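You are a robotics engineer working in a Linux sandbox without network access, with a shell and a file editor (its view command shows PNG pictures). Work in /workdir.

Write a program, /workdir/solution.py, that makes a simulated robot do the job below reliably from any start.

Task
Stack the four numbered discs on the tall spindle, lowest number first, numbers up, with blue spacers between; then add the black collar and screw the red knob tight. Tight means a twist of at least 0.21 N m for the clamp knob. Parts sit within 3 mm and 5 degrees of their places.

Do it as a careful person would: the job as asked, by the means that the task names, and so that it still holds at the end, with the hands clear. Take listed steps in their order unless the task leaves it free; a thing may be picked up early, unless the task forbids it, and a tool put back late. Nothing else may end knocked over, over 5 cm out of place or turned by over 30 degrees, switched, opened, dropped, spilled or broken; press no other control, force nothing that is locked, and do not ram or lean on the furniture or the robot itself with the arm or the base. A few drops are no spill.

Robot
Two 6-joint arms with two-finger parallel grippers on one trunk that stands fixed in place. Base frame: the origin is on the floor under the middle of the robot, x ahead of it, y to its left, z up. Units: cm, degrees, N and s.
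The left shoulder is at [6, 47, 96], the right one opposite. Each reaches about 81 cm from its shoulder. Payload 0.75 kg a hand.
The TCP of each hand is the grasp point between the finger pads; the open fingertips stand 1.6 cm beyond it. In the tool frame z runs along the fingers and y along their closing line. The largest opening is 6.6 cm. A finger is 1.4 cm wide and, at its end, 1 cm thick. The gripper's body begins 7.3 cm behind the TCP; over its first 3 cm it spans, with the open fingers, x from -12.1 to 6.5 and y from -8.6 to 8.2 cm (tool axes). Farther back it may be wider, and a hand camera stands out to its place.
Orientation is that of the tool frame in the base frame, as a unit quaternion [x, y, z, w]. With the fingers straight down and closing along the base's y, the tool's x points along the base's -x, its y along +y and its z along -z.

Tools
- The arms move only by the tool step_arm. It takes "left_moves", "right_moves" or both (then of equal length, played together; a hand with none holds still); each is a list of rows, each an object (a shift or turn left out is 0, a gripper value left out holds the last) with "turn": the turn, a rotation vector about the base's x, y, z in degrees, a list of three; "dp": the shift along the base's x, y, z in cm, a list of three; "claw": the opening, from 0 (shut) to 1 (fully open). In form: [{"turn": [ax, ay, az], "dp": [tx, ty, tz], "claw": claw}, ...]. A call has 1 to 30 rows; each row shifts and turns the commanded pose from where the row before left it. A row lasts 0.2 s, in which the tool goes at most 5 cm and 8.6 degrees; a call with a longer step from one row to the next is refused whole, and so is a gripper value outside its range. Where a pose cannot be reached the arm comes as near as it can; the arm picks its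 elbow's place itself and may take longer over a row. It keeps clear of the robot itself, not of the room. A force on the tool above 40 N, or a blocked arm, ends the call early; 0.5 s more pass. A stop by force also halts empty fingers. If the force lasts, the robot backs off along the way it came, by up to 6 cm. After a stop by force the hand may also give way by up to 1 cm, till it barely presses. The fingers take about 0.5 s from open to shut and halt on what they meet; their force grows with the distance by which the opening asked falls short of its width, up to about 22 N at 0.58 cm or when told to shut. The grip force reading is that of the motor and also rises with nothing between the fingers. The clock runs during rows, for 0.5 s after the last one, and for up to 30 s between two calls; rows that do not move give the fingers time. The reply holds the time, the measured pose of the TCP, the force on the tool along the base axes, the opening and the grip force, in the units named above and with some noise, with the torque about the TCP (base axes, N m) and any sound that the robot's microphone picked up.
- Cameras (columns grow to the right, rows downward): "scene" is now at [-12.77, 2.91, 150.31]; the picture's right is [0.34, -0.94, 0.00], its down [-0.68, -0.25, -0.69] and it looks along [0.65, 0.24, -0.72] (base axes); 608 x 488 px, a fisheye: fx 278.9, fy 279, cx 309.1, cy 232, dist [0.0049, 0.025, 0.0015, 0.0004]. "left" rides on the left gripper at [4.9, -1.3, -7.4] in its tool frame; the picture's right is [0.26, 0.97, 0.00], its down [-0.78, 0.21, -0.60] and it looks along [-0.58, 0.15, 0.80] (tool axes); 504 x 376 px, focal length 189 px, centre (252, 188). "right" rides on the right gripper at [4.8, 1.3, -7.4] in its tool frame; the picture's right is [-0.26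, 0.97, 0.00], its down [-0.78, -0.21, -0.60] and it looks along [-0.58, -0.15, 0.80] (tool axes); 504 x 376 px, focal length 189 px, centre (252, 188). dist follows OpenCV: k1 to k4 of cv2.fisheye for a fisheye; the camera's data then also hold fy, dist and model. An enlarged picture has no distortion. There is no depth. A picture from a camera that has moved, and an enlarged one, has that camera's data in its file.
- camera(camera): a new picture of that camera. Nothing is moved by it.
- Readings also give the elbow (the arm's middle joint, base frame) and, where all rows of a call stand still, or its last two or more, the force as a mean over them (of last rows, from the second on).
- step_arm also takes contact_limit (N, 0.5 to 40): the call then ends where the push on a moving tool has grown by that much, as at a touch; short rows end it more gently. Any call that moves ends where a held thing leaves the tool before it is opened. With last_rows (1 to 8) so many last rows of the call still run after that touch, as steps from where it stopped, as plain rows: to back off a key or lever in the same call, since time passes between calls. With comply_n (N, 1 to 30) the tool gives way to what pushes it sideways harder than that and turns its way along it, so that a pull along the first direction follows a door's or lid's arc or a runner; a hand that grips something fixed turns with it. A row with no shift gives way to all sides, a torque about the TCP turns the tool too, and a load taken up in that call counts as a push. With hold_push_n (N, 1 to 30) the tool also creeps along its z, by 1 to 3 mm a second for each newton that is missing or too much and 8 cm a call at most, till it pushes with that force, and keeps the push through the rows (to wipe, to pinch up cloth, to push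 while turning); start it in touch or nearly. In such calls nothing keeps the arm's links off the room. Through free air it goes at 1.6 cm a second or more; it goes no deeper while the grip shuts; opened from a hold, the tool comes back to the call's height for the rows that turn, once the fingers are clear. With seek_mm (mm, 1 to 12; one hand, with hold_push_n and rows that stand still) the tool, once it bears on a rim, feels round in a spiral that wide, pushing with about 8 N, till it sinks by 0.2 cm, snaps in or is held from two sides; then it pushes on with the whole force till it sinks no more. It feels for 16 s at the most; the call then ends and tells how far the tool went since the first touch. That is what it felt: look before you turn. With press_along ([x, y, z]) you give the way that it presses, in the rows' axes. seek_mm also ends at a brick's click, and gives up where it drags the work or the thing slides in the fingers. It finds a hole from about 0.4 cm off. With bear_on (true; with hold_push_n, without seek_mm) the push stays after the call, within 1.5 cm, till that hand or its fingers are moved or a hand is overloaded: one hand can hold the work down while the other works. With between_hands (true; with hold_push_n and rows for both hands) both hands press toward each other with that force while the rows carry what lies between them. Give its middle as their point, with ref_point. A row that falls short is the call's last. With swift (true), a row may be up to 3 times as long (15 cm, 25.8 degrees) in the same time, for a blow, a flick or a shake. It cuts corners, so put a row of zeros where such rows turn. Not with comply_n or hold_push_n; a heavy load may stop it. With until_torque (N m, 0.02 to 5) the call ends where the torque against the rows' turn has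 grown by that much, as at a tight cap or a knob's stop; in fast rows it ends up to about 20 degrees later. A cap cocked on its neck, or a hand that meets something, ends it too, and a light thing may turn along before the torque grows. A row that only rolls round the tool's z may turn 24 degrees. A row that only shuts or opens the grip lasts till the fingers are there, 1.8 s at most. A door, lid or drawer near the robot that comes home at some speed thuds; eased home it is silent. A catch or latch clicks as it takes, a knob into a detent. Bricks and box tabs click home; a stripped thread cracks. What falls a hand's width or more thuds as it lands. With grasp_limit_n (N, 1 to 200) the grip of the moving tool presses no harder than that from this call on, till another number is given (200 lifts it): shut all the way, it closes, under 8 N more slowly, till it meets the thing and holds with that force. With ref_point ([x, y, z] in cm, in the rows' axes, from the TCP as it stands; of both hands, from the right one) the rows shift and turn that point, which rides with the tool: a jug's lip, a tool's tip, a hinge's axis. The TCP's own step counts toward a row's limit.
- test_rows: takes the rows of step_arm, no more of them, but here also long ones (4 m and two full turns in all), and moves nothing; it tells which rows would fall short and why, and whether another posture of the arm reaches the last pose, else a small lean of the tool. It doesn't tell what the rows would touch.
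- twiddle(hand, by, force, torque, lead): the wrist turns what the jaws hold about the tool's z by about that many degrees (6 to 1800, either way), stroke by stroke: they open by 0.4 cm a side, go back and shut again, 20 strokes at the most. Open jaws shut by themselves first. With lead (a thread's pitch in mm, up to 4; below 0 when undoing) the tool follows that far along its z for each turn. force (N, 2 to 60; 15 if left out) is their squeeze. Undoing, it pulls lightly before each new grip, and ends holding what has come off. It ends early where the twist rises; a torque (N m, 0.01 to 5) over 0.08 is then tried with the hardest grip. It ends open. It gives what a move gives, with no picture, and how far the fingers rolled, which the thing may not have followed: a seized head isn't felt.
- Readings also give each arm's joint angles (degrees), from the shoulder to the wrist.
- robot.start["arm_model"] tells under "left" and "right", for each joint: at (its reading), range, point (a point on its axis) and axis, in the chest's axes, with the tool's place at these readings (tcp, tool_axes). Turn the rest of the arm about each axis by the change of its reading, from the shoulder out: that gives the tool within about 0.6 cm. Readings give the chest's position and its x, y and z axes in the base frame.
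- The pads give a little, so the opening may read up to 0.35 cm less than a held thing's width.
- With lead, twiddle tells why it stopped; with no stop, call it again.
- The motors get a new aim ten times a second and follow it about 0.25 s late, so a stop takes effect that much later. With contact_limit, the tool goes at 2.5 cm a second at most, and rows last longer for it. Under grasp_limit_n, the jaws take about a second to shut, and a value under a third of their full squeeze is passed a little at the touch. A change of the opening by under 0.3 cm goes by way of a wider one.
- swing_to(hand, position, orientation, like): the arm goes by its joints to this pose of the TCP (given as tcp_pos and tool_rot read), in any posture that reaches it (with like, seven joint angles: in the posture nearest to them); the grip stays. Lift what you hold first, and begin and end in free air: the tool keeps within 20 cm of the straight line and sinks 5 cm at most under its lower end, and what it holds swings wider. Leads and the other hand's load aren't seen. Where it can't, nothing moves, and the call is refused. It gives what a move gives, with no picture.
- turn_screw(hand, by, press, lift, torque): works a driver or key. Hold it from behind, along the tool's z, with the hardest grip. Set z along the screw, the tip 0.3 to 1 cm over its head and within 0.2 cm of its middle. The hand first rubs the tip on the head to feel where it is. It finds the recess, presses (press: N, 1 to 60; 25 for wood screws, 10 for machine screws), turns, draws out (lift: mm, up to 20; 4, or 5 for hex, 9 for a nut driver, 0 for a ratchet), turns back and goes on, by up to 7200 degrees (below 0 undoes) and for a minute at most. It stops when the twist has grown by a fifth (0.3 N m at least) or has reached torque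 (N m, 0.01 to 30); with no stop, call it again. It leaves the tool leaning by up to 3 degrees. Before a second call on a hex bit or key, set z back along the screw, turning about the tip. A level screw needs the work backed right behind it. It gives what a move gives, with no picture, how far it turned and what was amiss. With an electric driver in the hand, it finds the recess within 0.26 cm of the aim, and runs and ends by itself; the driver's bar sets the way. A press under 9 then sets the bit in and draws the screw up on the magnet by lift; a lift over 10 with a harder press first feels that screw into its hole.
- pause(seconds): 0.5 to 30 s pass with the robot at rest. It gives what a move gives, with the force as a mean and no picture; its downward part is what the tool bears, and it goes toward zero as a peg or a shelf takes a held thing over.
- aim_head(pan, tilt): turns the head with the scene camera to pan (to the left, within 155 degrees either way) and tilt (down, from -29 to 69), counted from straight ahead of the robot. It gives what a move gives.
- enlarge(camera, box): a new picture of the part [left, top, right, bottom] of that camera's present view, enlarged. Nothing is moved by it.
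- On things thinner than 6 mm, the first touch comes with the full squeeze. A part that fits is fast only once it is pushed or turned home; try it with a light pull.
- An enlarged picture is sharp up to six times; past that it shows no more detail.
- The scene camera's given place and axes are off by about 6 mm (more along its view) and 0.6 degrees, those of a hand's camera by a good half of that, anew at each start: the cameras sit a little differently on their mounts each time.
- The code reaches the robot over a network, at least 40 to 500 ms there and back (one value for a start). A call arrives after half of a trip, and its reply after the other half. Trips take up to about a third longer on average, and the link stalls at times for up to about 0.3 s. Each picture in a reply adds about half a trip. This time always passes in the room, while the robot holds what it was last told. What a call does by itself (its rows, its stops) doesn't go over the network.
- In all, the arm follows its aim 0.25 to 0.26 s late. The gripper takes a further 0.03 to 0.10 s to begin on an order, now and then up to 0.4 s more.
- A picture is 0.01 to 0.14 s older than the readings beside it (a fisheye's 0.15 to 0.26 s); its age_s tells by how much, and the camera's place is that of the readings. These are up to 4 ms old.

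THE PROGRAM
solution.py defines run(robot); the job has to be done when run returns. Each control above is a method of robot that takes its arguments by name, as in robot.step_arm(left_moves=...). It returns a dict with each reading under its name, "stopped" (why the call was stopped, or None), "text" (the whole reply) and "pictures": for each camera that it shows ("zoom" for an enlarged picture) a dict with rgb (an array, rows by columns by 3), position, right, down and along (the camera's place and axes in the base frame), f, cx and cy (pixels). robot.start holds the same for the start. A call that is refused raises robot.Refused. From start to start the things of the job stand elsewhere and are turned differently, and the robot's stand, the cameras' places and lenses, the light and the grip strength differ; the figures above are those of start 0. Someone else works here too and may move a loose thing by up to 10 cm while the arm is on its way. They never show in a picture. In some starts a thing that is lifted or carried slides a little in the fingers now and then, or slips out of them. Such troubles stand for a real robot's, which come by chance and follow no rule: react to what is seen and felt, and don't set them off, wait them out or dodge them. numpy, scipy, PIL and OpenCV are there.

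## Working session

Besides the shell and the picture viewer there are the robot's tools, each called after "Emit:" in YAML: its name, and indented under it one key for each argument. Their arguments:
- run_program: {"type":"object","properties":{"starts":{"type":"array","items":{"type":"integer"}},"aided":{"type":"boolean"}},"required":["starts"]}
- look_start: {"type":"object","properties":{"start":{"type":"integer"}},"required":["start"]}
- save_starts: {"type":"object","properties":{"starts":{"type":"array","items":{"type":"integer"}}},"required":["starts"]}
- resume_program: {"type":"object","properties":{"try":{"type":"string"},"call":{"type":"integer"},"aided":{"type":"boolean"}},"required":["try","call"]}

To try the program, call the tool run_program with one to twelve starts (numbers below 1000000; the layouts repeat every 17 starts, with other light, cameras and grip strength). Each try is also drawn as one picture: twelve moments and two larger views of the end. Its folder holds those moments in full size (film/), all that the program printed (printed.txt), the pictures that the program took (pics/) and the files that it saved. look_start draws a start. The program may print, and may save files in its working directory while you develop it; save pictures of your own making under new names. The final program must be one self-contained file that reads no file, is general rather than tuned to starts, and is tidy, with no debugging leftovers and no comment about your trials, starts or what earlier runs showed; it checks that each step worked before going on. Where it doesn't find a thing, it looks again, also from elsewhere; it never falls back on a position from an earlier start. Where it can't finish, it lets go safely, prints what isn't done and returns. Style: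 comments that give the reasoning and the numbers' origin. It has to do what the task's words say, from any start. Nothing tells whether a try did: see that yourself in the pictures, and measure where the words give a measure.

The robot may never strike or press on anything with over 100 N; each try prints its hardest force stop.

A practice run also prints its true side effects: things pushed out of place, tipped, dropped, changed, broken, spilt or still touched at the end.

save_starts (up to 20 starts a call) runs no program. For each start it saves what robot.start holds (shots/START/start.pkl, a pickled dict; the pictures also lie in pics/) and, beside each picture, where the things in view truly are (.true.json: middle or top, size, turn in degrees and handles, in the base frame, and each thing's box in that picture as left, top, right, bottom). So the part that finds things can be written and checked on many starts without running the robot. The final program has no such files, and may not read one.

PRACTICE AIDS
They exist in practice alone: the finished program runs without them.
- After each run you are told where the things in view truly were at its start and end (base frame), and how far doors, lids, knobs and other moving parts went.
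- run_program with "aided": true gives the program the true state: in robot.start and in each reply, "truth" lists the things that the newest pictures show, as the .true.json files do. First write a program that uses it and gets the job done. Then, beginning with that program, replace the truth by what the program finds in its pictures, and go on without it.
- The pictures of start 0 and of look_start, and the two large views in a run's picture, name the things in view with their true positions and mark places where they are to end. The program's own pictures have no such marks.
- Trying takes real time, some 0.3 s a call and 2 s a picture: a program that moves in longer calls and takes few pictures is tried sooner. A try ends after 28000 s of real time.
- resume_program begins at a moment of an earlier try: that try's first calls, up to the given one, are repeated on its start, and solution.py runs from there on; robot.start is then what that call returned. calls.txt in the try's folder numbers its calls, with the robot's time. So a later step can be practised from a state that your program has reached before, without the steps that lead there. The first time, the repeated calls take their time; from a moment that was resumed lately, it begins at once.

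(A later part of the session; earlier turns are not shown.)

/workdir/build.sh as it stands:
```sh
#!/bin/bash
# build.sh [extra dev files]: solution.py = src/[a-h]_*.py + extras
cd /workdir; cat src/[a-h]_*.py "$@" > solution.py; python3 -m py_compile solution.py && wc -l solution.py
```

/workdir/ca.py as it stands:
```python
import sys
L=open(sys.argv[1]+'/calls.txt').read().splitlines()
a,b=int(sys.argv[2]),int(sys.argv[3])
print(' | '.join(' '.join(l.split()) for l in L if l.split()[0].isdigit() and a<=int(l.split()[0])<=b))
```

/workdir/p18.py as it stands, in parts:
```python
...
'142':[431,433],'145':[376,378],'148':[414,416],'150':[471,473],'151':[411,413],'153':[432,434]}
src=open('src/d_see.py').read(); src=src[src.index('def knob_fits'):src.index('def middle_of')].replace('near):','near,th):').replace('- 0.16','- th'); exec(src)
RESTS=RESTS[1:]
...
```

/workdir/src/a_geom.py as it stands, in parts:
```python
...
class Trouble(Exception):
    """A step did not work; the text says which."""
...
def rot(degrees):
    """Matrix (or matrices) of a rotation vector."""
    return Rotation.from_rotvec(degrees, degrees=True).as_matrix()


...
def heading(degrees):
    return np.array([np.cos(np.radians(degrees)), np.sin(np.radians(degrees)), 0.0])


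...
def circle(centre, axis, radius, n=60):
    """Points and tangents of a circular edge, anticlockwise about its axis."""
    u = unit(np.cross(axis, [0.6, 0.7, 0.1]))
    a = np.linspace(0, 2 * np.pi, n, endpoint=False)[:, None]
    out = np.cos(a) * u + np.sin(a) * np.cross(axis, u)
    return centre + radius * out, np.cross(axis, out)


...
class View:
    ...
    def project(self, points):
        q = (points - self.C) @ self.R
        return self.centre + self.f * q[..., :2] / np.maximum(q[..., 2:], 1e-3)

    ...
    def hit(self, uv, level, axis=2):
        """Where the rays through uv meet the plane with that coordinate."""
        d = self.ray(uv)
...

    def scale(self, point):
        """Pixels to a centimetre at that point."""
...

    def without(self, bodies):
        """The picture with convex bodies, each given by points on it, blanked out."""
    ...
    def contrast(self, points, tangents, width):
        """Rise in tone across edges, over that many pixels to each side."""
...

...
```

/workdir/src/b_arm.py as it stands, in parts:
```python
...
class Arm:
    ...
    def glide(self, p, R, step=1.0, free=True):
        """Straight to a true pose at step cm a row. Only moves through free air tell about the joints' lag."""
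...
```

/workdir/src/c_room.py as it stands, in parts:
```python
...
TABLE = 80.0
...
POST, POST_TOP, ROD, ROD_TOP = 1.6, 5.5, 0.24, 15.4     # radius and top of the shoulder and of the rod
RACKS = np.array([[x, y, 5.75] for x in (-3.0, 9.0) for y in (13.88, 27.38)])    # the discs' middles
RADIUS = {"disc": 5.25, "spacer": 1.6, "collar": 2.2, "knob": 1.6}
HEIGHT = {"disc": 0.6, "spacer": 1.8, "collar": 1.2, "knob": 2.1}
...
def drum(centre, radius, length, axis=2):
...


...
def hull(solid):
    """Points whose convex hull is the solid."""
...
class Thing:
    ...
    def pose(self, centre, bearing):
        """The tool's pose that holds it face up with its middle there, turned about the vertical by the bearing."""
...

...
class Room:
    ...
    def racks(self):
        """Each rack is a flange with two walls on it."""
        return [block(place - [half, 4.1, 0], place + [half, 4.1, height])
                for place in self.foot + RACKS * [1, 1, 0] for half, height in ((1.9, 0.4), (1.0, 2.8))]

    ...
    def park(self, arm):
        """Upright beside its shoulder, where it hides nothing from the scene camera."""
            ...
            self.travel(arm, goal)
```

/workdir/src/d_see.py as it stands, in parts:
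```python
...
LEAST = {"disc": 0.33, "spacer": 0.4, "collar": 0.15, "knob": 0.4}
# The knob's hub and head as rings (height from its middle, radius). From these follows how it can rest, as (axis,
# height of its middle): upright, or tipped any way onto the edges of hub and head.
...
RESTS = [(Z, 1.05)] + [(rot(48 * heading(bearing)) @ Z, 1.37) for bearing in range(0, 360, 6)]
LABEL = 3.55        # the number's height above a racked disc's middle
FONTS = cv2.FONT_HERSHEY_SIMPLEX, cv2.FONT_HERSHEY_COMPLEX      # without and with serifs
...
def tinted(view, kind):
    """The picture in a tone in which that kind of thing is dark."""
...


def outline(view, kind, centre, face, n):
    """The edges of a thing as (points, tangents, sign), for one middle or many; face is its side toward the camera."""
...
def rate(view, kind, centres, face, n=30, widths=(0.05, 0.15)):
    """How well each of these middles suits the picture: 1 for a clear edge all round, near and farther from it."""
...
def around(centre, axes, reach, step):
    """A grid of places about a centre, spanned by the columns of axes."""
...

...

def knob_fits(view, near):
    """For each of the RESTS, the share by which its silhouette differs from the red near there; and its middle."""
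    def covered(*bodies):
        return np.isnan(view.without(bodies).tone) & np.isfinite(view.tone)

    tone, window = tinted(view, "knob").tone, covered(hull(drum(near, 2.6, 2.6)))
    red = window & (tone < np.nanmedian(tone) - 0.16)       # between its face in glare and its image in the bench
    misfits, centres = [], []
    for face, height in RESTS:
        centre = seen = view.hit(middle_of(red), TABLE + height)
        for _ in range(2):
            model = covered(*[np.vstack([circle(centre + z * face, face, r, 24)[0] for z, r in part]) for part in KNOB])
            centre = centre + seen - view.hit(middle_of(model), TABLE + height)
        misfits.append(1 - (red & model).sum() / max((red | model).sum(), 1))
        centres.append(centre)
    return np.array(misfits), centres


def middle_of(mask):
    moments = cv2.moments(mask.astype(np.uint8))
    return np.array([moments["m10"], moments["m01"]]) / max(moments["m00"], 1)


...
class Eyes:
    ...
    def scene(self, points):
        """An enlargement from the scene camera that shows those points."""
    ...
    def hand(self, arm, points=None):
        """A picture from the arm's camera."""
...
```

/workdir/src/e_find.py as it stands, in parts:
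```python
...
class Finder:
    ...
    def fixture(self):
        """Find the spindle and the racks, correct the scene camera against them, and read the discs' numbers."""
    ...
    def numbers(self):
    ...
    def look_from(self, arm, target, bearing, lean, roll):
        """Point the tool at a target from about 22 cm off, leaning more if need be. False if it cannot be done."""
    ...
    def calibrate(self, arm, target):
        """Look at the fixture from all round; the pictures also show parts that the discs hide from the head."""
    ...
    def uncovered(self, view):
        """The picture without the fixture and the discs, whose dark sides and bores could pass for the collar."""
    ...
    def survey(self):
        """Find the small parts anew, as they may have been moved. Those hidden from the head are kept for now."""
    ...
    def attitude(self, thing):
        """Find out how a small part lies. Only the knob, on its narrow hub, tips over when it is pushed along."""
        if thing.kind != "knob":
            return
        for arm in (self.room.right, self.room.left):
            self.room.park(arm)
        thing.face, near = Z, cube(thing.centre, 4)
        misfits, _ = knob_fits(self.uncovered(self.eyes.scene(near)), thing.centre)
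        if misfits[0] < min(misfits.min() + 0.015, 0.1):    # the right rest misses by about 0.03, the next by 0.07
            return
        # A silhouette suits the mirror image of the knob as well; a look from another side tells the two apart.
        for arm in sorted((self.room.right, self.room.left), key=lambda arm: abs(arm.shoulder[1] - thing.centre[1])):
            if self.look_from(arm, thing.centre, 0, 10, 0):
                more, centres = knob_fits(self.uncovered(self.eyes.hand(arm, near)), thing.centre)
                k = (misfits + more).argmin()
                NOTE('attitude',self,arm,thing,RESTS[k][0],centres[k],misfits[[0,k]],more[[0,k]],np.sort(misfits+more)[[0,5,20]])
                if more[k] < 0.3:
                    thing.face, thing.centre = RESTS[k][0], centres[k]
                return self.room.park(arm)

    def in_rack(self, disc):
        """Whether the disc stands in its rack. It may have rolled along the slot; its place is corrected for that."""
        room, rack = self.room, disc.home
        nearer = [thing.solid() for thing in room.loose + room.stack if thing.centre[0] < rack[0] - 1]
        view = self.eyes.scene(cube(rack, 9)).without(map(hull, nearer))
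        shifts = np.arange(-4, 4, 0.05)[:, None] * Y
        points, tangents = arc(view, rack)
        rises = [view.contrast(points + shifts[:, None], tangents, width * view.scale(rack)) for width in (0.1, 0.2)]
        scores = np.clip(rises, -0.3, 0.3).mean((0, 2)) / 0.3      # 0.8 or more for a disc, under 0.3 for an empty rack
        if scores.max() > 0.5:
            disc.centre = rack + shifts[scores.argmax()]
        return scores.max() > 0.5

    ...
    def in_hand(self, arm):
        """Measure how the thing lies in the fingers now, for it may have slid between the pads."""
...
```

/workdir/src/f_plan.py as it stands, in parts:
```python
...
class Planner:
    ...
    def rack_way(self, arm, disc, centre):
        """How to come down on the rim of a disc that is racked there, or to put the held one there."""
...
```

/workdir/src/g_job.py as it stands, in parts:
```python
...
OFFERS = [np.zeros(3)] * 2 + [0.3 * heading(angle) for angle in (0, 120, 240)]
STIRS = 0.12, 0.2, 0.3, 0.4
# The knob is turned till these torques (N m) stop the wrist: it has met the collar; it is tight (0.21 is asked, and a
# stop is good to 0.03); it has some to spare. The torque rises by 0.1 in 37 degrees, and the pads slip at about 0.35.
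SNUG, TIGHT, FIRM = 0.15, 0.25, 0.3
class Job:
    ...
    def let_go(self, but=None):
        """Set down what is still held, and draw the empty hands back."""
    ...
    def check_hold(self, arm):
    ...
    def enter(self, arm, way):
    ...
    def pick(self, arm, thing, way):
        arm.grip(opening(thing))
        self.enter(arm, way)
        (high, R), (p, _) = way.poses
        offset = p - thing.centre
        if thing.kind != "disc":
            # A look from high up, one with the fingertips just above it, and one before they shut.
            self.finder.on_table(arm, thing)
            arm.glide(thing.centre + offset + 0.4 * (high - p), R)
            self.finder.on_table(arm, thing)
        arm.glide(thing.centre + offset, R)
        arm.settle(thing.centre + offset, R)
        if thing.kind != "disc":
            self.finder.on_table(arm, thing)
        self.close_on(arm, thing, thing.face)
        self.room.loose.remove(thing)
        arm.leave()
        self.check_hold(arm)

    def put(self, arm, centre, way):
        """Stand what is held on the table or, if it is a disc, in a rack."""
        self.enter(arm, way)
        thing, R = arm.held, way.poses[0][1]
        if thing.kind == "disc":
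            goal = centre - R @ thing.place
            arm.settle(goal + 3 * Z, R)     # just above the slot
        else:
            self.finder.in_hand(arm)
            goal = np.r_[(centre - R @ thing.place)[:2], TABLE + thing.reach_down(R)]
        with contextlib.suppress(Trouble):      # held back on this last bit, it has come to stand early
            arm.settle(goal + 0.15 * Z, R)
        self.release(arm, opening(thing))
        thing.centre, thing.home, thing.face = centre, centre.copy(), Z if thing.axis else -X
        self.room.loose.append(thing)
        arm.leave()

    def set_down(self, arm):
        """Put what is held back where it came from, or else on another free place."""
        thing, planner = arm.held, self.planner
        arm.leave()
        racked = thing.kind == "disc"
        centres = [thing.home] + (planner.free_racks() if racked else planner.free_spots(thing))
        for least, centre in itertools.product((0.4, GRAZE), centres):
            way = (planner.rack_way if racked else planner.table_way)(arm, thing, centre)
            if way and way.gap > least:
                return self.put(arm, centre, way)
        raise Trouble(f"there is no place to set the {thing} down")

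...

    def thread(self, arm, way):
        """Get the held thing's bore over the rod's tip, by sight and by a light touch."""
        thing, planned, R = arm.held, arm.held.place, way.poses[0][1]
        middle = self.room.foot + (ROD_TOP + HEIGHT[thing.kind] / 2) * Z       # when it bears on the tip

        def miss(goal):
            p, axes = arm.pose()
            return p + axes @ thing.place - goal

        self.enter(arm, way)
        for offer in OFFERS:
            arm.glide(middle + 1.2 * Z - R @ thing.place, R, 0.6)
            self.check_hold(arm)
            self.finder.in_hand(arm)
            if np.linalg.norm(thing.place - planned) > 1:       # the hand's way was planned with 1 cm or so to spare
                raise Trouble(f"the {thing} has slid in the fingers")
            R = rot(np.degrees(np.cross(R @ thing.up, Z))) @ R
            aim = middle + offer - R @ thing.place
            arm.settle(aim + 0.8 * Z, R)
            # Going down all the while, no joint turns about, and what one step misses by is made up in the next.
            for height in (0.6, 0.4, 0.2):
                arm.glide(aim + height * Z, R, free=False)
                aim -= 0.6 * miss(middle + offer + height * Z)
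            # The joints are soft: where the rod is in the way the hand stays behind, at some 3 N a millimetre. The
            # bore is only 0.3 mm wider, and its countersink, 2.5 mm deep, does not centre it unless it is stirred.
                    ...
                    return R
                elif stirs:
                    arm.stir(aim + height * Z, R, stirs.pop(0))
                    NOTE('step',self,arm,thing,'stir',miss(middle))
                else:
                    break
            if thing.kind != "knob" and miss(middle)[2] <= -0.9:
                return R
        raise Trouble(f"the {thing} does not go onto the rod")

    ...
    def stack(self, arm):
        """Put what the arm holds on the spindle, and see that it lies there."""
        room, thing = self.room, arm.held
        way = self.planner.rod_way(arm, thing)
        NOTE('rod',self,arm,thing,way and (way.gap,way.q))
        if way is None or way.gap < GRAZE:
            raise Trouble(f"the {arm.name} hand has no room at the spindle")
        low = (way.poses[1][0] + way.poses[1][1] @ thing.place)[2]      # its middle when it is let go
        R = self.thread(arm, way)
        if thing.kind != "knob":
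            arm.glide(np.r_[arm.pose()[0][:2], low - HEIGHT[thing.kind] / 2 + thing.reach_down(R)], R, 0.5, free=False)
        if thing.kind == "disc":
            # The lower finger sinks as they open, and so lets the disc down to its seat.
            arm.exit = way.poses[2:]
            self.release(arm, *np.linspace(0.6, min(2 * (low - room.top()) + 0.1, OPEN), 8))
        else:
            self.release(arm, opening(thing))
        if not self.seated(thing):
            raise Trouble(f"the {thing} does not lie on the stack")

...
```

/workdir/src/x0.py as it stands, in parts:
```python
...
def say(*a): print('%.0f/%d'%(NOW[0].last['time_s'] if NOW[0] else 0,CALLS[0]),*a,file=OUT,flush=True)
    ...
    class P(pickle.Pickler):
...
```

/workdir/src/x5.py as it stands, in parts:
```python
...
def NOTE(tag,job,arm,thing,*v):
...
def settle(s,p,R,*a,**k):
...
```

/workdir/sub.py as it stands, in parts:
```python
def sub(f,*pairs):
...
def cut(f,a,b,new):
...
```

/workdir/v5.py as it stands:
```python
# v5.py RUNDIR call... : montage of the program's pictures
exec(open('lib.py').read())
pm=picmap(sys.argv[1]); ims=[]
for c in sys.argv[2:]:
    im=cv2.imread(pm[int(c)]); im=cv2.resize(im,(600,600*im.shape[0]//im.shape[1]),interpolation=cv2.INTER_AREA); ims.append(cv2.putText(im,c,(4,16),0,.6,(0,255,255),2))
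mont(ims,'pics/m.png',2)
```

```bash
cd /workdir && cat sub.py && cat > e.py <<'E'
from sub import *
sub('c_room.py','''for half, height in ((1.9, 0.4), (1.0, 2.8))]''','''for half, height in ((1.9, 0.4), (1.25, RACK_TOP))]''',
'''RADIUS = {"disc"''','''RACK_TOP, RACK_FLOOR = 2.8, 0.5                    # heights of a rack's walls and of the slot between them
RADIUS = {"disc"''')
cut('d_see.py','# The knob\'s hub and head as rings','LABEL = 3.55','''# The knob's hub and head as rings (height from its middle, radius); the last one is its flat top. From these follow the
# axes that it can have, and the height of its middle, when it lies tipped onto the edges of hub and head.
KNOB = [(-1.05, 0.9), (-0.27, 0.9)], [(-0.27, 1.6), (0.62, 1.6), (1.05, 1.18)]
TIPPED, TIPPED_HEIGHT = [rot(48 * heading(bearing)) @ Z for bearing in range(0, 360, 6)], 1.37
''')
cut('d_see.py','def knob_fits','def middle_of','''def upright(view, near):
    """Whether the knob is seen to stand near there, with its flat top in the right place within its outline."""
    view, (height, radius) = tinted(view, "knob"), KNOB[-1][-1]
    centres = around(view.hit(view.project(near), TABLE + height), np.eye(3, 2), 1, 0.05)
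    points, tangents = circle(height * Z, Z, radius, 30)
    rise = view.contrast(centres[:, None] + points, tangents, max(0.07 * view.scale(near), 1.5))
    top = np.abs(np.clip(rise / 0.06, -1, 1).mean(1))       # a faint edge; the light decides which side is the paler
    return (top + rate(view, "knob", centres, Z)).max() > 1.4       # of 2; a tipped knob gets 1.25 at the most


def tipped_fits(view, near):
    """For each TIPPED axis, the share by which the knob's silhouette differs from the red near there; and its middle."""
    def covered(*bodies):
        return np.isnan(view.without(bodies).tone) & np.isfinite(view.tone)

    tone, window = tinted(view, "knob").tone, covered(hull(drum(near, 2.6, 2.6)))
    red = window & (tone < np.nanmedian(tone) - 0.16)       # between its face in glare and its image in the bench
    misfits, centres = [], []
    for face in TIPPED:
        centre = seen = view.hit(middle_of(red), TABLE + TIPPED_HEIGHT)
        for _ in range(2):
            model = covered(*[np.vstack([circle(centre + z * face, face, r, 24)[0] for z, r in part]) for part in KNOB])
            centre = centre + seen - view.hit(middle_of(model), TABLE + TIPPED_HEIGHT)
        misfits.append(1 - (red & model).sum() / max((red | model).sum(), 1))
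        centres.append(centre)
    return np.array(misfits), centres


''')
cut('e_find.py','        misfits, _ = knob_fits(','    def in_rack','''        scene = self.uncovered(self.eyes.scene(near))
        if upright(scene, thing.centre):
            return
        for arm in sorted((self.room.right, self.room.left), key=lambda arm: abs(arm.shoulder[1] - thing.centre[1])):
            if self.look_from(arm, thing.centre, 0, 10, 0):
                close = self.uncovered(self.eyes.hand(arm, near))
                misfits, centres = tipped_fits(close, thing.centre)
                # A silhouette suits the knob's mirror image as well; the two views together tell them apart.
                k = (misfits + tipped_fits(scene, thing.centre)[0]).argmin()
                NOTE('attitude',self,arm,thing,TIPPED[k],centres[k],misfits[k],upright(close, centres[k]))
                if misfits[k] < 0.2 and not upright(close, centres[k]):     # the right axis misses by 0.1 at the most
                    thing.face, thing.centre = TIPPED[k], centres[k]
                return self.room.park(arm)

''')
sub('g_job.py','''            goal = centre - R @ thing.place
            arm.settle(goal + 3 * Z, R)     # just above the slot
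''','''            goal = self.find_slot(arm, centre, R)
''','''    def set_down(self, arm):''','''    def find_slot(self, arm, centre, R):
        """Get the held disc's edge into the rack's slot, which is only 0.15 cm wider. Returns the TCP for its seat."""
        disc, walls = arm.held, RACK_TOP - RACK_FLOOR       # how much higher it is when it stands on a wall
        self.finder.in_hand(arm)
        for aside in ASIDES:
            goal = centre + aside * X - R @ disc.place
            arm.settle(goal + (walls + 0.5) * Z, R, 0.07)
            arm.glide(goal + (walls - 0.7) * Z, R, 0.3, free=False)
            self.check_hold(arm)
            self.finder.in_hand(arm)        # on a wall it may have swung in the fingers, and let the hand go on down
            p, axes = arm.pose()
            NOTE('slot',self,arm,disc,aside,p+axes@disc.place-centre)
            if (p + axes @ disc.place - centre)[2] < walls - 0.35:
                return centre + aside * X - R @ disc.place
            arm.glide(p + Z, R, free=False)
        raise Trouble(f"the {disc} does not go into the rack")

    def set_down(self, arm):''','''STIRS = 0.12, 0.2, 0.3, 0.4
''','''STIRS = 0.12, 0.2, 0.3, 0.4
ASIDES = 0, 0.17, -0.17, 0.34, -0.34, 0.5, -0.5     # where a disc is offered to a rack, across its slot
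''')
E
python3 e.py && grep -n "RESTS\|knob_fits" src/[a-h]_*.py; cat > src/x12.py <<'E'
def run(robot):
    global DEEP
    job=Job(robot); F,P,room=job.finder,job.planner,job.room; g=np.random.default_rng(int(abs(robot.start['left_tcp_pos'][0])*100))
    try:
        job.let_go(); F.fixture(); F.survey(); F.calibrate(job.right,[0,0,2]); F.calibrate(job.left,[3,19,2]); discs=F.numbers()
        for deep in (6.3,5.6):
          for disc in discs:
            try:
                if not F.in_rack(disc): say('GONE',disc); continue
                DEEP=deep
                way = P.rack_way(job.right, disc, disc.centre)
                other = None if way and way.gap > 2 else P.rack_way(job.left, disc, disc.centre)
                arm, way = (job.left, other) if other and (not way or other.gap > way.gap + 0.7) else (job.right, way)
                room.park(room.other(arm))
                if way.gap<0: continue
                job.pick(arm,disc,way); F.in_hand(arm); say('TEST',disc,arm.name,deep,'lean',np.degrees(np.arccos(-way.poses[0][1][2,2])).round())
                job.put(arm,disc.home,way); room.park(arm); say('RACKED',disc,F.in_rack(disc))
            except Trouble as t: say('TROUBLE',t); job.let_go()
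    except Exception: say(traceback.format_exc())
    pickle.dump(MEAS,open('meas.pkl','wb'))
E
./build.sh src/x0.py src/x5.py src/x12.py
```

```text
def sub(f,*pairs):
    f='/workdir/src/'+f; s=open(f).read()
    for a,b in zip(pairs[::2],pairs[1::2]):
        assert s.count(a)==1,(f,a,s.count(a)); s=s.replace(a,b)
    open(f,'w').write(s)
def cut(f,a,b,new):
    f='/workdir/src/'+f; s=open(f).read(); assert s.count(a)==1,(f,a,s.count(a)); i=s.index(a); j=s.index(b,i) if b else len(s)
    open(f,'w').write(s[:i]+new+s[j:])
1890 solution.py
```

Emit:
run_program:
  starts: [143,138,130,135]
  aided: true

```text
start 143: the program ran to its end; ended at 419 s after 289 calls; force stops 0; side effects: none; picture: runs/036_start143/film.png
truly, at the start (base frame, cm): numbered disc middle [41.8, -1.7, 85.8], turned -90.0 degrees; spacer middle [28.5, -24.5, 80.9], turned -90.0 degrees; numbered disc middle [29.8, 11.8, 85.8], turned -90.0 degrees; spacer middle [26.9, -29.2, 80.9], turned -95.0 degrees; numbered disc middle [29.8, -1.7, 85.8], turned -90.0 degrees; spacer middle [27.1, -38.5, 80.9], turned -12.0 degrees; numbered disc middle [41.8, 11.8, 85.8], turned -90.0 degrees; clamp collar middle [34.2, 5.1, 80.6], turned 22.0 degrees; clamp knob middle [40.4, -19.1, 81.0], turned -17.0 degrees
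truly, at the end (base frame, cm): numbered disc middle [41.8, -1.6, 85.7], turned -90.0 degrees; spacer middle [28.5, -24.5, 80.9], turned -90.0 degrees; numbered disc middle [29.8, 11.8, 85.8], turned -90.0 degrees; spacer middle [26.9, -29.2, 80.9], turned -95.0 degrees; numbered disc middle [29.8, -1.3, 85.8], turned -90.0 degrees; spacer middle [27.1, -38.5, 80.9], turned -12.0 degrees; numbered disc middle [41.8, 12.1, 85.7], turned -90.0 degrees; clamp collar middle [34.2, 5.1, 80.6], turned 22.0 degrees; clamp knob middle [40.4, -19.1, 81.0], turned -17.0 degrees

start 138: the program ran to its end; ended at 292 s after 229 calls; force stops 0; side effects: none; picture: runs/036_start138/film.png
truly, at the start (base frame, cm): numbered disc middle [41.8, 3.3, 85.8], turned -90.0 degrees; spacer middle [28.7, -17.2, 80.9], turned 99.0 degrees; numbered disc middle [29.8, 16.8, 85.8], turned -90.0 degrees; spacer middle [28.5, -25.7, 80.9], turned -90.0 degrees; numbered disc middle [29.8, 3.3, 85.8], turned -90.0 degrees; spacer middle [28.5, -31.9, 80.9], turned -90.0 degrees; numbered disc middle [41.8, 16.8, 85.8], turned -90.0 degrees; clamp collar middle [36.7, 3.2, 80.6], turned 45.0 degrees; clamp knob middle [34.0, -34.4, 81.0], turned 152.0 degrees
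truly, at the end (base frame, cm): numbered disc middle [41.8, 3.6, 85.7], turned -90.0 degrees; spacer middle [28.7, -17.2, 80.9], turned 99.0 degrees; numbered disc middle [29.8, 16.8, 85.8], turned -90.0 degrees; spacer middle [28.5, -25.7, 80.9], turned -90.0 degrees; numbered disc middle [29.8, 3.3, 85.8], turned -90.0 degrees; spacer middle [28.5, -31.9, 80.9], turned -90.0 degrees; numbered disc middle [48.9, 16.6, 80.6], turned -95.0 degrees; clamp collar middle [36.7, 3.2, 80.6], turned 45.0 degrees; clamp knob middle [34.0, -34.4, 81.0], turned 152.0 degrees
truly, parts that move: enter key slides from 0 (shut) to 1 (open) mm: -0 at the start, -0 to -0 on the way, -0 at the end

start 130: the program ran to its end; ended at 337 s after 242 calls; force stops 0; side effects: none; picture: runs/036_start130/film.png
truly, at the start (base frame, cm): numbered disc middle [41.8, -6.7, 85.8], turned -90.0 degrees; spacer middle [28.5, -29.5, 80.9], turned -90.0 degrees; numbered disc middle [29.8, 6.8, 85.8], turned -90.0 degrees; spacer middle [28.5, -35.7, 80.9], turned -90.0 degrees; numbered disc middle [29.8, -6.7, 85.8], turned -90.0 degrees; spacer middle [27.1, -46.8, 80.9], turned -175.0 degrees; numbered disc middle [41.8, 6.8, 85.8], turned -90.0 degrees; clamp collar middle [41.6, -41.4, 80.6], turned 54.0 degrees; clamp knob middle [25.0, -20.8, 81.0], turned 73.0 degrees
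truly, at the end (base frame, cm): numbered disc middle [41.8, -6.6, 85.7], turned -90.0 degrees; spacer middle [28.5, -29.5, 80.9], turned -90.0 degrees; numbered disc middle [29.8, 7.0, 85.7], turned -90.0 degrees; spacer middle [28.5, -35.7, 80.9], turned -90.0 degrees; numbered disc middle [29.7, -6.7, 85.8], turned -90.0 degrees; spacer middle [27.1, -46.8, 80.9], turned -175.0 degrees; numbered disc middle [41.8, 6.8, 85.8], turned -90.0 degrees; clamp collar middle [41.6, -41.4, 80.6], turned 54.0 degrees; clamp knob middle [25.0, -20.8, 81.0], turned 73.0 degrees
truly, parts that move: enter key slides from 0 (shut) to 1 (open) mm: -0 at the start, -0 to -0 on the way, -0 at the end

start 135: the program ran to its end; ended at 457 s after 386 calls; force stops 0; side effects: none; picture: runs/036_start135/film.png
truly, at the start (base frame, cm): numbered disc middle [46.8, -1.7, 85.8], turned -90.0 degrees; spacer middle [33.5, -24.5, 80.9], turned -90.0 degrees; numbered disc middle [34.8, 11.8, 85.8], turned -90.0 degrees; spacer middle [33.3, -35.0, 80.9], turned 96.0 degrees; numbered disc middle [34.8, -1.7, 85.8], turned -90.0 degrees; spacer middle [34.6, -46.8, 80.9], turned 105.0 degrees; numbered disc middle [46.8, 11.8, 85.8], turned -90.0 degrees; clamp collar middle [40.3, 1.3, 80.6], turned 135.0 degrees; clamp knob middle [43.6, -39.4, 81.0], turned 86.0 degrees
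truly, at the end (base frame, cm): numbered disc middle [46.8, -1.7, 85.8], turned -90.0 degrees; spacer middle [33.5, -24.5, 80.9], turned -90.0 degrees; numbered disc middle [34.8, 11.9, 85.7], turned -90.0 degrees; spacer middle [33.3, -35.0, 80.9], turned 96.0 degrees; numbered disc middle [34.8, -1.6, 85.7], turned -90.0 degrees; spacer middle [34.6, -46.8, 80.9], turned 105.0 degrees; numbered disc middle [46.8, 12.2, 85.8], turned -90.0 degrees; clamp collar middle [40.3, 1.3, 80.6], turned 135.0 degrees; clamp knob middle [43.6, -39.4, 81.0], turned 86.0 degrees
truly, parts that move: enter key slides from 0 (shut) to 1 (open) mm: -0 at the start, -0 to -0 on the way, -0 at the end
```

```bash
cd /workdir && for s in 143 138 130 135; do echo == $s; grep -E "TEST|slot|RACKED|TROUBLE|GONE|STOPPED|Trace" runs/036_start$s/log.txt | cut -c1-130; done
```

```text
== 143
102/61 TEST disc 21 right 6.3 lean 20.0
112/69 slot right disc 21 0 [0.39 0.21 2.13]
120/75 slot right disc 21 0.17 [-0.02  0.01  1.33]
131/82 RACKED disc 21 True
146/92 TEST disc 22 right 6.3 lean 30.0
156/99 slot right disc 22 0 [ 0.1  -0.06  1.31]
169/107 RACKED disc 22 True
184/117 TEST disc 23 right 6.3 lean 5.0
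193/125 slot right disc 23 0 [0.12 0.11 2.02]
198/129 slot right disc 23 0.17 [0.16 0.09 1.91]
219/143 RACKED disc 23 True
232/152 TEST disc 24 left 6.3 lean 0.0
242/160 slot left disc 24 0 [0.25 0.04 1.89]
262/174 RACKED disc 24 True
278/186 TEST disc 21 right 5.6 lean 20.0
287/193 slot right disc 21 0 [ 0.14 -0.18  1.81]
307/207 RACKED disc 21 True
321/217 TEST disc 22 right 5.6 lean 30.0
332/225 slot right disc 22 0 [0.04 0.08 2.16]
342/233 slot right disc 22 0.17 [0.3  0.06 2.3 ]
350/240 slot right disc 22 -0.17 [-0.16  0.23  2.4 ]
359/247 slot right disc 22 0.34 [0.5  0.44 2.34]
365/252 slot right disc 22 -0.34 [-0.29  0.46  2.3 ]
373/258 slot right disc 22 0.5 [0.63 0.23 2.3 ]
380/264 slot right disc 22 -0.5 [-0.45  0.33  2.26]
383/265 TROUBLE the disc 22 does not go into the rack
392/273 slot right disc 22 0 [-0.05  0.    1.18]
417/287 TROUBLE the disc 23 has slipped out of the fingers
418/288 STOPPED swing_to stopped (right hand): the held thing left the tool; the commanded pose is now the measured
419/289 Traceback (most recent call last):
    job.pick(arm,disc,way); F.in_hand(arm); say('TEST',disc,arm.name,deep,'lean',np.degrees(np.arccos(-way.poses[0][1][2,2])).roun
Traceback (most recent call last):
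== 138
87/60 TEST disc 21 right 6.3 lean 30.0
95/66 slot right disc 21 0 [-0.05 -0.14  1.57]
104/71 RACKED disc 21 True
114/78 TEST disc 22 left 6.3 lean 0.0
121/86 slot left disc 22 0 [0.18 0.06 1.97]
127/92 slot left disc 22 0.17 [ 0.29 -0.04  1.92]
144/106 RACKED disc 22 True
154/114 TEST disc 23 right 6.3 lean 15.0
163/121 slot right disc 23 0 [0.41 0.32 1.64]
171/127 RACKED disc 23 True
183/137 TEST disc 24 left 6.3 lean 0.0
191/145 slot left disc 24 0 [0.27 0.1  1.56]
207/159 RACKED disc 24 False
217/166 TEST disc 21 right 5.6 lean 30.0
224/174 slot right disc 21 0 [-0.03 -0.05  1.5 ]
233/179 RACKED disc 21 True
244/189 TEST disc 22 left 5.6 lean 0.0
252/197 slot left disc 22 0 [0.15 0.08 1.9 ]
264/206 RACKED disc 22 True
275/215 TEST disc 23 right 5.6 lean 15.0
283/222 slot right disc 23 0 [-0.01 -0.17  1.56]
292/228 RACKED disc 23 True
292/229 GONE disc 24
== 130
94/60 TEST disc 21 right 6.3 lean 10.0
101/67 slot right disc 21 0 [-0.07  0.03  1.34]
114/75 RACKED disc 21 True
127/84 STOPPED step_arm stopped in row 7 (right hand): the held thing left the tool; the commanded pose is now the ([-0.37, 0.11, 
128/85 TROUBLE the right arm stopped in row 7 (right hand): the held thing left the tool; the commanded pose is now the measured o
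141/94 TEST disc 23 right 6.3 lean 0.0
150/101 slot right disc 23 0 [0.09 0.   2.07]
157/107 slot right disc 23 0.17 [0.28 0.01 1.67]
175/121 RACKED disc 23 True
189/131 TEST disc 24 left 6.3 lean 5.0
198/139 slot left disc 24 0 [0.01 0.09 1.45]
206/144 RACKED disc 24 True
220/155 TEST disc 21 right 5.6 lean 10.0
228/162 slot right disc 21 0 [0.03 0.05 1.87]
237/168 RACKED disc 21 True
252/180 TEST disc 22 right 5.6 lean 20.0
261/187 slot right disc 22 0 [-0.   -0.15  0.97]
272/194 RACKED disc 22 True
282/201 TEST disc 23 right 5.6 lean 0.0
290/208 slot right disc 23 0 [0.   0.03 1.41]
299/214 RACKED disc 23 True
311/223 TEST disc 24 right 5.6 lean 30.0
320/230 slot right disc 24 0 [-0.01  0.29  2.18]
326/235 slot right disc 24 0.17 [ 0.11 -0.15  1.24]
337/242 RACKED disc 24 True
== 135
86/60 TEST disc 21 right 6.3 lean 30.0
95/68 slot right disc 21 0 [ 0.32 -0.28  2.1 ]
101/74 slot right disc 21 0.17 [ 0.16 -0.04  1.34]
111/82 RACKED disc 21 True
124/93 TEST disc 22 left 6.3 lean 0.0
131/100 slot left disc 22 0 [ 0.09 -0.03  2.26]
138/107 slot left disc 22 0.17 [ 0.4  -0.07  2.14]
144/113 slot left disc 22 -0.17 [-0.05 -0.15  2.09]
150/119 slot left disc 22 0.34 [ 0.26 -0.13  2.2 ]
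158/127 slot left disc 22 -0.34 [-0.27 -0.02  2.06]
162/131 slot left disc 22 0.5 [0.52 0.08 2.05]
169/138 slot left disc 22 -0.5 [-0.39 -0.18  2.11]
171/139 TROUBLE the disc 22 does not go into the rack
180/147 slot left disc 22 0 [ 0.05 -0.48  2.  ]
184/152 slot left disc 22 0.17 [ 0.1  -0.08  1.9 ]
204/167 TEST disc 23 right 6.3 lean 10.0
212/174 slot right disc 23 0 [0.1  0.15 2.2 ]
218/181 slot right disc 23 0.17 [0.48 0.29 2.12]
225/189 slot right disc 23 -0.17 [0.08 0.14 1.83]
242/203 RACKED disc 23 True
254/213 TEST disc 24 left 6.3 lean 10.0
261/219 slot left disc 24 0 [ 0.2  -0.    1.92]
278/233 RACKED disc 24 True
292/245 TEST disc 21 right 5.6 lean 30.0
298/252 slot right disc 21 0 [0.23 0.17 2.02]
306/260 slot right disc 21 0.17 [ 0.02 -0.08  1.21]
316/267 RACKED disc 21 True
326/275 TEST disc 22 right 5.6 lean 30.0
334/283 slot right disc 22 0 [ 0.03 -0.14  1.03]
344/290 RACKED disc 22 True
356/299 TEST disc 23 right 5.6 lean 10.0
363/306 slot right disc 23 0 [0.11 0.01 1.01]
372/313 RACKED disc 23 True
386/326 TEST disc 24 left 5.6 lean 10.0
394/333 slot left disc 24 0 [0.2  0.12 2.05]
400/340 slot left disc 24 0.17 [0.11 0.13 2.04]
407/346 slot left disc 24 -0.17 [-0.01  0.02  2.09]
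413/353 slot left disc 24 0.34 [ 0.34 -0.1   2.25]
419/359 slot left disc 24 -0.34 [-0.2   0.02  2.06]
425/365 slot left disc 24 0.5 [0.69 0.01 2.13]
435/372 slot left disc 24 -0.5 [-0.37 -0.07  2.1 ]
439/373 TROUBLE the disc 24 does not go into the rack
447/381 slot left disc 24 0 [-0.02  0.14  0.68]
```

```bash
cd /workdir && awk -F'[/ ]' '$2>=93 && $2<=160' runs/036_start135/log.txt | cut -c1-150; echo; awk -F'[/ ]' '$2>=135 && $2<=160' runs/036_start138/log.txt | cut -c1-150; python3 v5.py runs/036_start135 100 113; cp pics/m.png pics/m2.png;  python3 v5.py runs/036_start138 137 145
```

```text
124/93   measure disc [ 0.88 46.    1.  ] [34.55 11.24 92.54] vs guess [ 0.01  0.11 -0.16] err [-0.35 -0.46 -0.16]
124/93 in_hand True [-0.02  0.01  6.32] [ 0. -1. -0.] 0.56
124/93 TEST disc 22 left 6.3 lean 0.0
126/95   measure disc [ 0.88 44.    1.  ] [34.51 11.35 92.9 ] vs guess [0.01 0.05 0.18] err [-0.29 -0.45  0.  ]
126/95 in_hand True [0.01 0.02 6.11] [ 0. -1. -0.] 0.56
131/100   measure disc [ 0.82 36.    5.  ] [34.59 11.35 88.01] vs guess [ 0.01  0.32 -0.1 ] err [-0.21 -0.25 -0.09]
131/100 in_hand True [0.32 0.02 6.19] [ 0. -1. -0.] 0.55
131/100 slot left disc 22 0 [ 0.09 -0.03  2.26]
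138/107   measure disc [ 0.79 28.    5.  ] [34.9  11.31 87.89] vs guess [-0.    0.22 -0.06] err [-0.2  -0.29 -0.11]
138/107 in_hand True [0.51 0.02 6.22] [ 0. -1. -0.] 0.59
138/107 slot left disc 22 0.17 [ 0.4  -0.07  2.14]
144/113   measure disc [ 0.83 34.    5.  ] [34.45 11.23 87.84] vs guess [-0.    0.11 -0.06] err [-0.15 -0.37 -0.16]
144/113 in_hand True [0.61 0.02 6.27] [ 0. -1. -0.] 0.58
144/113 slot left disc 22 -0.17 [-0.05 -0.15  2.09]
150/119   measure disc [ 0.81 37.    5.  ] [34.76 11.25 87.95] vs guess [-0.    0.22  0.14] err [-0.24 -0.35 -0.15]
150/119 in_hand True [0.81 0.01 6.1 ] [ 0. -1. -0.] 0.57
150/119 slot left disc 22 0.34 [ 0.26 -0.13  2.2 ]
156/125 settle left 5 [0.02 0.01 0.27] q [ 52.5   21.66  81.43  -1.88  76.08 -39.09] dq [-0.06  0.3   0.06  0.2  -0.08 -0.25] [-1. -1. -1.  0.  1.  0.
158/127   measure disc [ 0.84 35.    5.  ] [34.23 11.36 87.81] vs guess [-0.    0.23 -0.12] err [-0.17 -0.34 -0.29]
158/127 in_hand True [1.01 0.01 6.19] [ 0. -1. -0.] 0.55
158/127 slot left disc 22 -0.34 [-0.27 -0.02  2.06]
162/131   measure disc [ 0.78 30.    5.  ] [35.02 11.46 87.8 ] vs guess [-0.    0.18  0.02] err [-0.18 -0.34 -0.3 ]
162/131 in_hand True [1.17 0.01 6.15] [ 0. -1. -0.] 0.55
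162/131 slot left disc 22 0.5 [0.52 0.08 2.05]
169/138   measure disc [ 0.86 37.    5.  ] [34.11 11.2  87.86] vs guess [-0.    0.08  0.09] err [-0.19 -0.4  -0.24]
169/138 in_hand True [1.23 0.01 6.04] [ 0. -1. -0.] 0.55
169/138 slot left disc 22 -0.5 [-0.39 -0.18  2.11]
171/139 TROUBLE the disc 22 does not go into the rack
174/142   measure disc [ 0.86 37.    5.  ] [34.46 11.66 93.33] vs guess [0.01 0.32 0.52] err [-0.24 -0.04  0.43]
174/142 in_hand True [1.54 0.02 5.5 ] [ 0. -1. -0.] 0.55
180/147   measure disc [ 0.76 32.    5.  ] [34.55 10.9  87.75] vs guess [ 0.    0.02 -0.57] err [-0.15 -0.3  -0.25]
180/147 in_hand True [1.55 0.01 6.04] [ 0. -1. -0.] 0.57
180/147 slot left disc 22 0 [ 0.05 -0.48  2.  ]
184/152   measure disc [ 0.79 36.    5.  ] [34.6  11.3  87.65] vs guess [ 0.   -0.07  0.25] err [-0.3  -0.4   0.05]
184/152 in_hand True [1.46 0.02 5.77] [ 0. -1. -0.] 0.53
184/152 slot left disc 22 0.17 [ 0.1  -0.08  1.9 ]
194/159 in_rack disc 23 True [0.   0.05 0.  ]

181/135 closed left disc 24 0.55 [-0.13 -0.    6.55]
183/137   measure disc [ 0.81 52.    1.  ] [42.33 16.98 92.08] vs guess [ 0.01  0.04 -0.18] err [ 0.53  0.08 -0.22]
183/137 in_hand True [-0.11  0.01  6.71] [ 0.   -1.   -0.01] 0.55
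183/137 TEST disc 24 left 6.3 lean 0.0
185/139   measure disc [ 0.81 48.    1.  ] [42.25 16.85 92.73] vs guess [0.01 0.08 0.19] err [0.55 0.15 0.03]
185/139 in_hand True [-0.05  0.01  6.49] [ 0.   -1.   -0.01] 0.55
191/145   measure disc [ 0.77 41.    2.  ] [42.52 16.98 87.31] vs guess [ 0.02  0.45 -0.89] err [ 0.82  0.28 -0.69]
191/145 in_hand True [0.4  0.02 7.35] [ 0.   -1.   -0.01] 0.55
191/145 slot left disc 24 0 [0.27 0.1  1.56]
201/155 settle left 10 [ 0.03 -0.1   0.91] q [ 40.45  22.49  81.64   1.54  72.76 -48.67] dq [-0.01  1.05  0.12 -0.12 -0.05  0.27] [-0.  1.  1. -1. -1.
207/159 in_rack disc 24 False [0. 0. 0.]
207/159 RACKED disc 24 False
207/160 in_rack disc 21 True [0.  0.3 0. ]
```

View /workdir/pics/m.png

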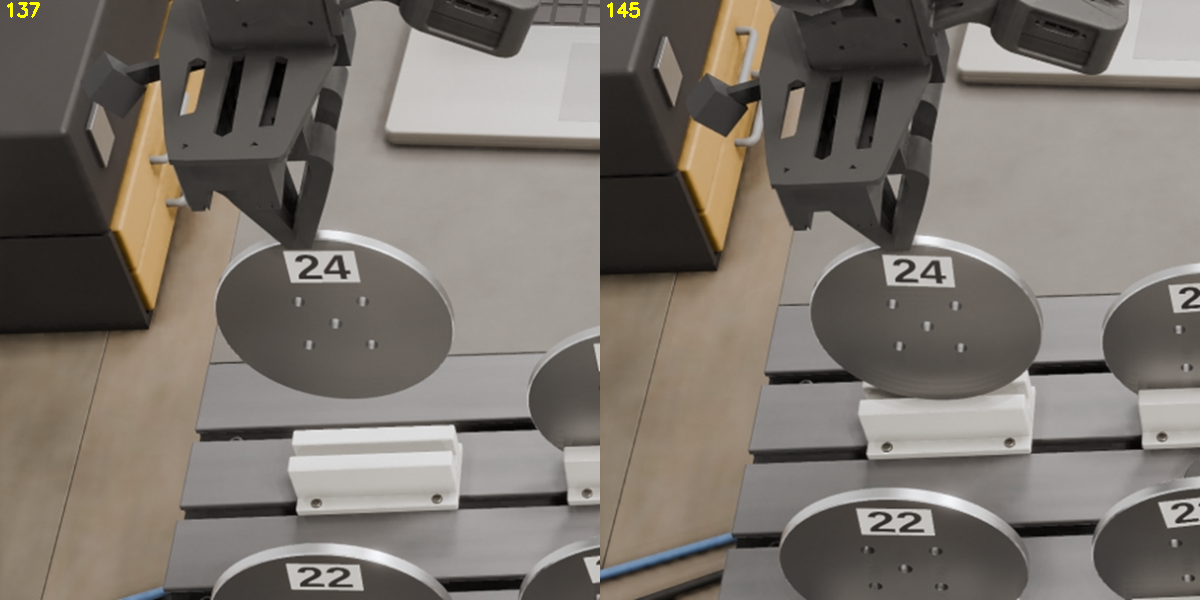

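```bash
cd /workdir && cat > e.py <<'E'
from sub import *
cut('g_job.py','    def find_slot','    def set_down','')
sub('g_job.py','''ASIDES = 0, 0.17, -0.17, 0.34, -0.34, 0.5, -0.5     # where a disc is offered to a rack, across its slot
''','',
'''        self.enter(arm, way)
        thing, R = arm.held, way.poses[0][1]
        if thing.kind == "disc":
            goal = self.find_slot(arm, centre, R)
        else:
            self.finder.in_hand(arm)
''','''        thing, R = arm.held, way.poses[0][1]
        if thing.kind == "disc":
            R = self.thread(arm, way, centre + (RACK_TOP - RACK_FLOOR) * Z, -X)
            goal = centre - R @ thing.place
        else:
            self.enter(arm, way)
            self.finder.in_hand(arm)
''',
'''    def thread(self, arm, way):
        """Get the held thing's bore over the rod's tip, by sight and by a light touch."""
        thing, planned, R = arm.held, arm.held.place, way.poses[0][1]
        middle = self.room.foot + (ROD_TOP + HEIGHT[thing.kind] / 2) * Z       # when it bears on the tip
''','''    def thread(self, arm, way, middle, face):
        """Get the held thing's bore over the rod's tip, or a disc's edge into a rack, by sight and by a light touch.

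        Its middle is where it would just bear on the tip or the rack, and its face is to point that way.
        """
        thing, planned, R = arm.held, arm.held.place, way.poses[0][1]
''','np.cross(R @ thing.up, Z)','np.cross(R @ thing.up, face)','''does not go onto the rod")''','''does not slip into place")''',
'''R = self.thread(arm, way)
''','''R = self.thread(arm, way, room.foot + (ROD_TOP + HEIGHT[thing.kind] / 2) * Z, Z)
''')
E
python3 e.py; sed -i 's/for deep in (6.3,5.6)/for deep in (4.2,6.2,5.6)/' src/x12.py; ./build.sh src/x0.py src/x5.py src/x12.py
```

```text
1875 solution.py
```

Emit:
run_program:
  starts: [144,145,146,147]
  aided: true

```text
start 144: the program ran to its end; ended at 528 s after 391 calls; force stops 0; side effects: none; picture: runs/037_start144/film.png
truly, at the start (base frame, cm): numbered disc middle [46.8, -1.7, 85.8], turned -90.0 degrees; spacer middle [33.5, -24.5, 80.9], turned -90.0 degrees; numbered disc middle [34.8, 11.8, 85.8], turned -90.0 degrees; spacer middle [33.6, -32.7, 80.9], turned -90.0 degrees; numbered disc middle [34.8, -1.7, 85.8], turned -90.0 degrees; spacer middle [45.5, -47.2, 80.9], turned -132.0 degrees; numbered disc middle [46.8, 11.8, 85.8], turned -90.0 degrees; clamp collar middle [57.6, -7.4, 80.6], turned 163.0 degrees; clamp knob middle [56.5, -17.7, 81.0], turned 176.0 degrees
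truly, at the end (base frame, cm): numbered disc middle [46.8, -1.6, 85.7], turned -90.0 degrees; spacer middle [33.5, -24.5, 80.9], turned -90.0 degrees; numbered disc middle [34.8, 11.8, 85.7], turned -90.0 degrees; spacer middle [33.6, -32.7, 80.9], turned -90.0 degrees; numbered disc middle [34.8, -1.3, 85.8], turned -90.0 degrees; spacer middle [45.5, -47.2, 80.9], turned -132.0 degrees; numbered disc middle [46.8, 12.2, 85.8], turned -90.0 degrees; clamp collar middle [57.6, -7.4, 80.6], turned 163.0 degrees; clamp knob middle [56.5, -17.7, 81.0], turned 176.0 degrees
truly, parts that move: enter key slides from 0 (shut) to 1 (open) mm: -0 at the start, -0 to -0 on the way, -0 at the end

start 145: the program ran to its end; ended at 587 s after 415 calls; force stops 0; side effects: none; picture: runs/037_start145/film.png
truly, at the start (base frame, cm): numbered disc middle [46.8, -1.7, 85.8], turned -90.0 degrees; spacer middle [35.3, -25.9, 80.9], turned -115.0 degrees; numbered disc middle [34.8, 11.8, 85.8], turned -90.0 degrees; spacer middle [35.8, -31.7, 80.9], turned -98.0 degrees; numbered disc middle [34.8, -1.7, 85.8], turned -90.0 degrees; spacer middle [33.6, -43.3, 80.9], turned -118.0 degrees; numbered disc middle [46.8, 11.8, 85.8], turned -90.0 degrees; clamp collar middle [51.0, -19.6, 80.6], turned 173.0 degrees; clamp knob middle [48.3, -11.7, 81.0], turned 18.0 degrees
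truly, at the end (base frame, cm): numbered disc middle [46.8, -1.6, 85.7], turned -90.0 degrees; spacer middle [35.3, -25.9, 80.9], turned -115.0 degrees; numbered disc middle [34.8, 12.1, 85.8], turned -90.0 degrees; spacer middle [35.8, -31.7, 80.9], turned -98.0 degrees; numbered disc middle [34.7, -1.7, 85.8], turned -90.0 degrees; spacer middle [33.6, -43.3, 80.9], turned -118.0 degrees; numbered disc middle [46.8, 11.9, 85.7], turned -90.0 degrees; clamp collar middle [51.0, -19.6, 80.6], turned 173.0 degrees; clamp knob middle [48.3, -11.7, 81.0], turned 18.0 degrees
truly, parts that move: enter key slides from 0 (shut) to 1 (open) mm: -0 at the start, -0 to -0 on the way, -0 at the end

start 146: the program ran to its end; ended at 574 s after 434 calls; force stops 0; side effects: none; picture: runs/037_start146/film.png
truly, at the start (base frame, cm): numbered disc middle [46.8, 8.3, 85.8], turned -90.0 degrees; spacer middle [33.5, -14.5, 80.9], turned -90.0 degrees; numbered disc middle [34.8, 21.8, 85.8], turned -90.0 degrees; spacer middle [36.0, -22.5, 80.9], turned 60.0 degrees; numbered disc middle [34.8, 8.3, 85.8], turned -90.0 degrees; spacer middle [44.7, -35.4, 80.9], turned 133.0 degrees; numbered disc middle [46.8, 21.8, 85.8], turned -90.0 degrees; clamp collar middle [43.3, -14.5, 80.6], turned 94.0 degrees; clamp knob middle [41.0, 5.1, 81.0], turned -23.0 degrees
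truly, at the end (base frame, cm): numbered disc middle [46.8, 8.3, 85.8], turned -90.0 degrees; spacer middle [33.5, -14.5, 80.9], turned -90.0 degrees; numbered disc middle [34.8, 21.8, 85.8], turned -90.0 degrees; spacer middle [36.0, -22.5, 80.9], turned 60.0 degrees; numbered disc middle [34.8, 8.3, 85.8], turned -90.0 degrees; spacer middle [44.7, -35.4, 80.9], turned 133.0 degrees; numbered disc middle [46.8, 21.8, 85.8], turned -90.0 degrees; clamp collar middle [43.3, -14.5, 80.6], turned 94.0 degrees; clamp knob middle [41.0, 5.1, 81.0], turned -23.0 degrees
truly, parts that move: enter key slides from 0 (shut) to 1 (open) mm: -0 at the start, -0 to -0 on the way, -0 at the end

start 147: the program ran to its end; ended at 649 s after 451 calls; force stops 0; side effects: none; picture: runs/037_start147/film.png
truly, at the start (base frame, cm): numbered disc middle [41.8, -6.7, 85.8], turned -90.0 degrees; spacer middle [28.5, -29.5, 80.9], turned -90.0 degrees; numbered disc middle [29.8, 6.8, 85.8], turned -90.0 degrees; spacer middle [28.5, -35.7, 80.9], turned -90.0 degrees; numbered disc middle [29.8, -6.7, 85.8], turned -90.0 degrees; spacer middle [27.1, -46.8, 80.9], turned -175.0 degrees; numbered disc middle [41.8, 6.8, 85.8], turned -90.0 degrees; clamp collar middle [41.6, -41.4, 80.6], turned 54.0 degrees; clamp knob middle [25.0, -20.8, 81.0], turned 73.0 degrees
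truly, at the end (base frame, cm): numbered disc middle [41.8, -6.6, 85.7], turned -90.0 degrees; spacer middle [28.5, -29.5, 80.9], turned -90.0 degrees; numbered disc middle [29.8, 6.8, 85.8], turned -90.0 degrees; spacer middle [28.5, -35.7, 80.9], turned -90.0 degrees; numbered disc middle [29.8, -6.7, 85.8], turned -90.0 degrees; spacer middle [27.1, -46.8, 80.9], turned -175.0 degrees; numbered disc middle [41.8, 6.9, 85.8], turned -90.0 degrees; clamp collar middle [41.6, -41.4, 80.6], turned 54.0 degrees; clamp knob middle [25.0, -20.8, 81.0], turned 73.0 degrees
truly, parts that move: enter key slides from 0 (shut) to 1 (open) mm: -0 at the start, -0 to -0 on the way, -0 at the end
```

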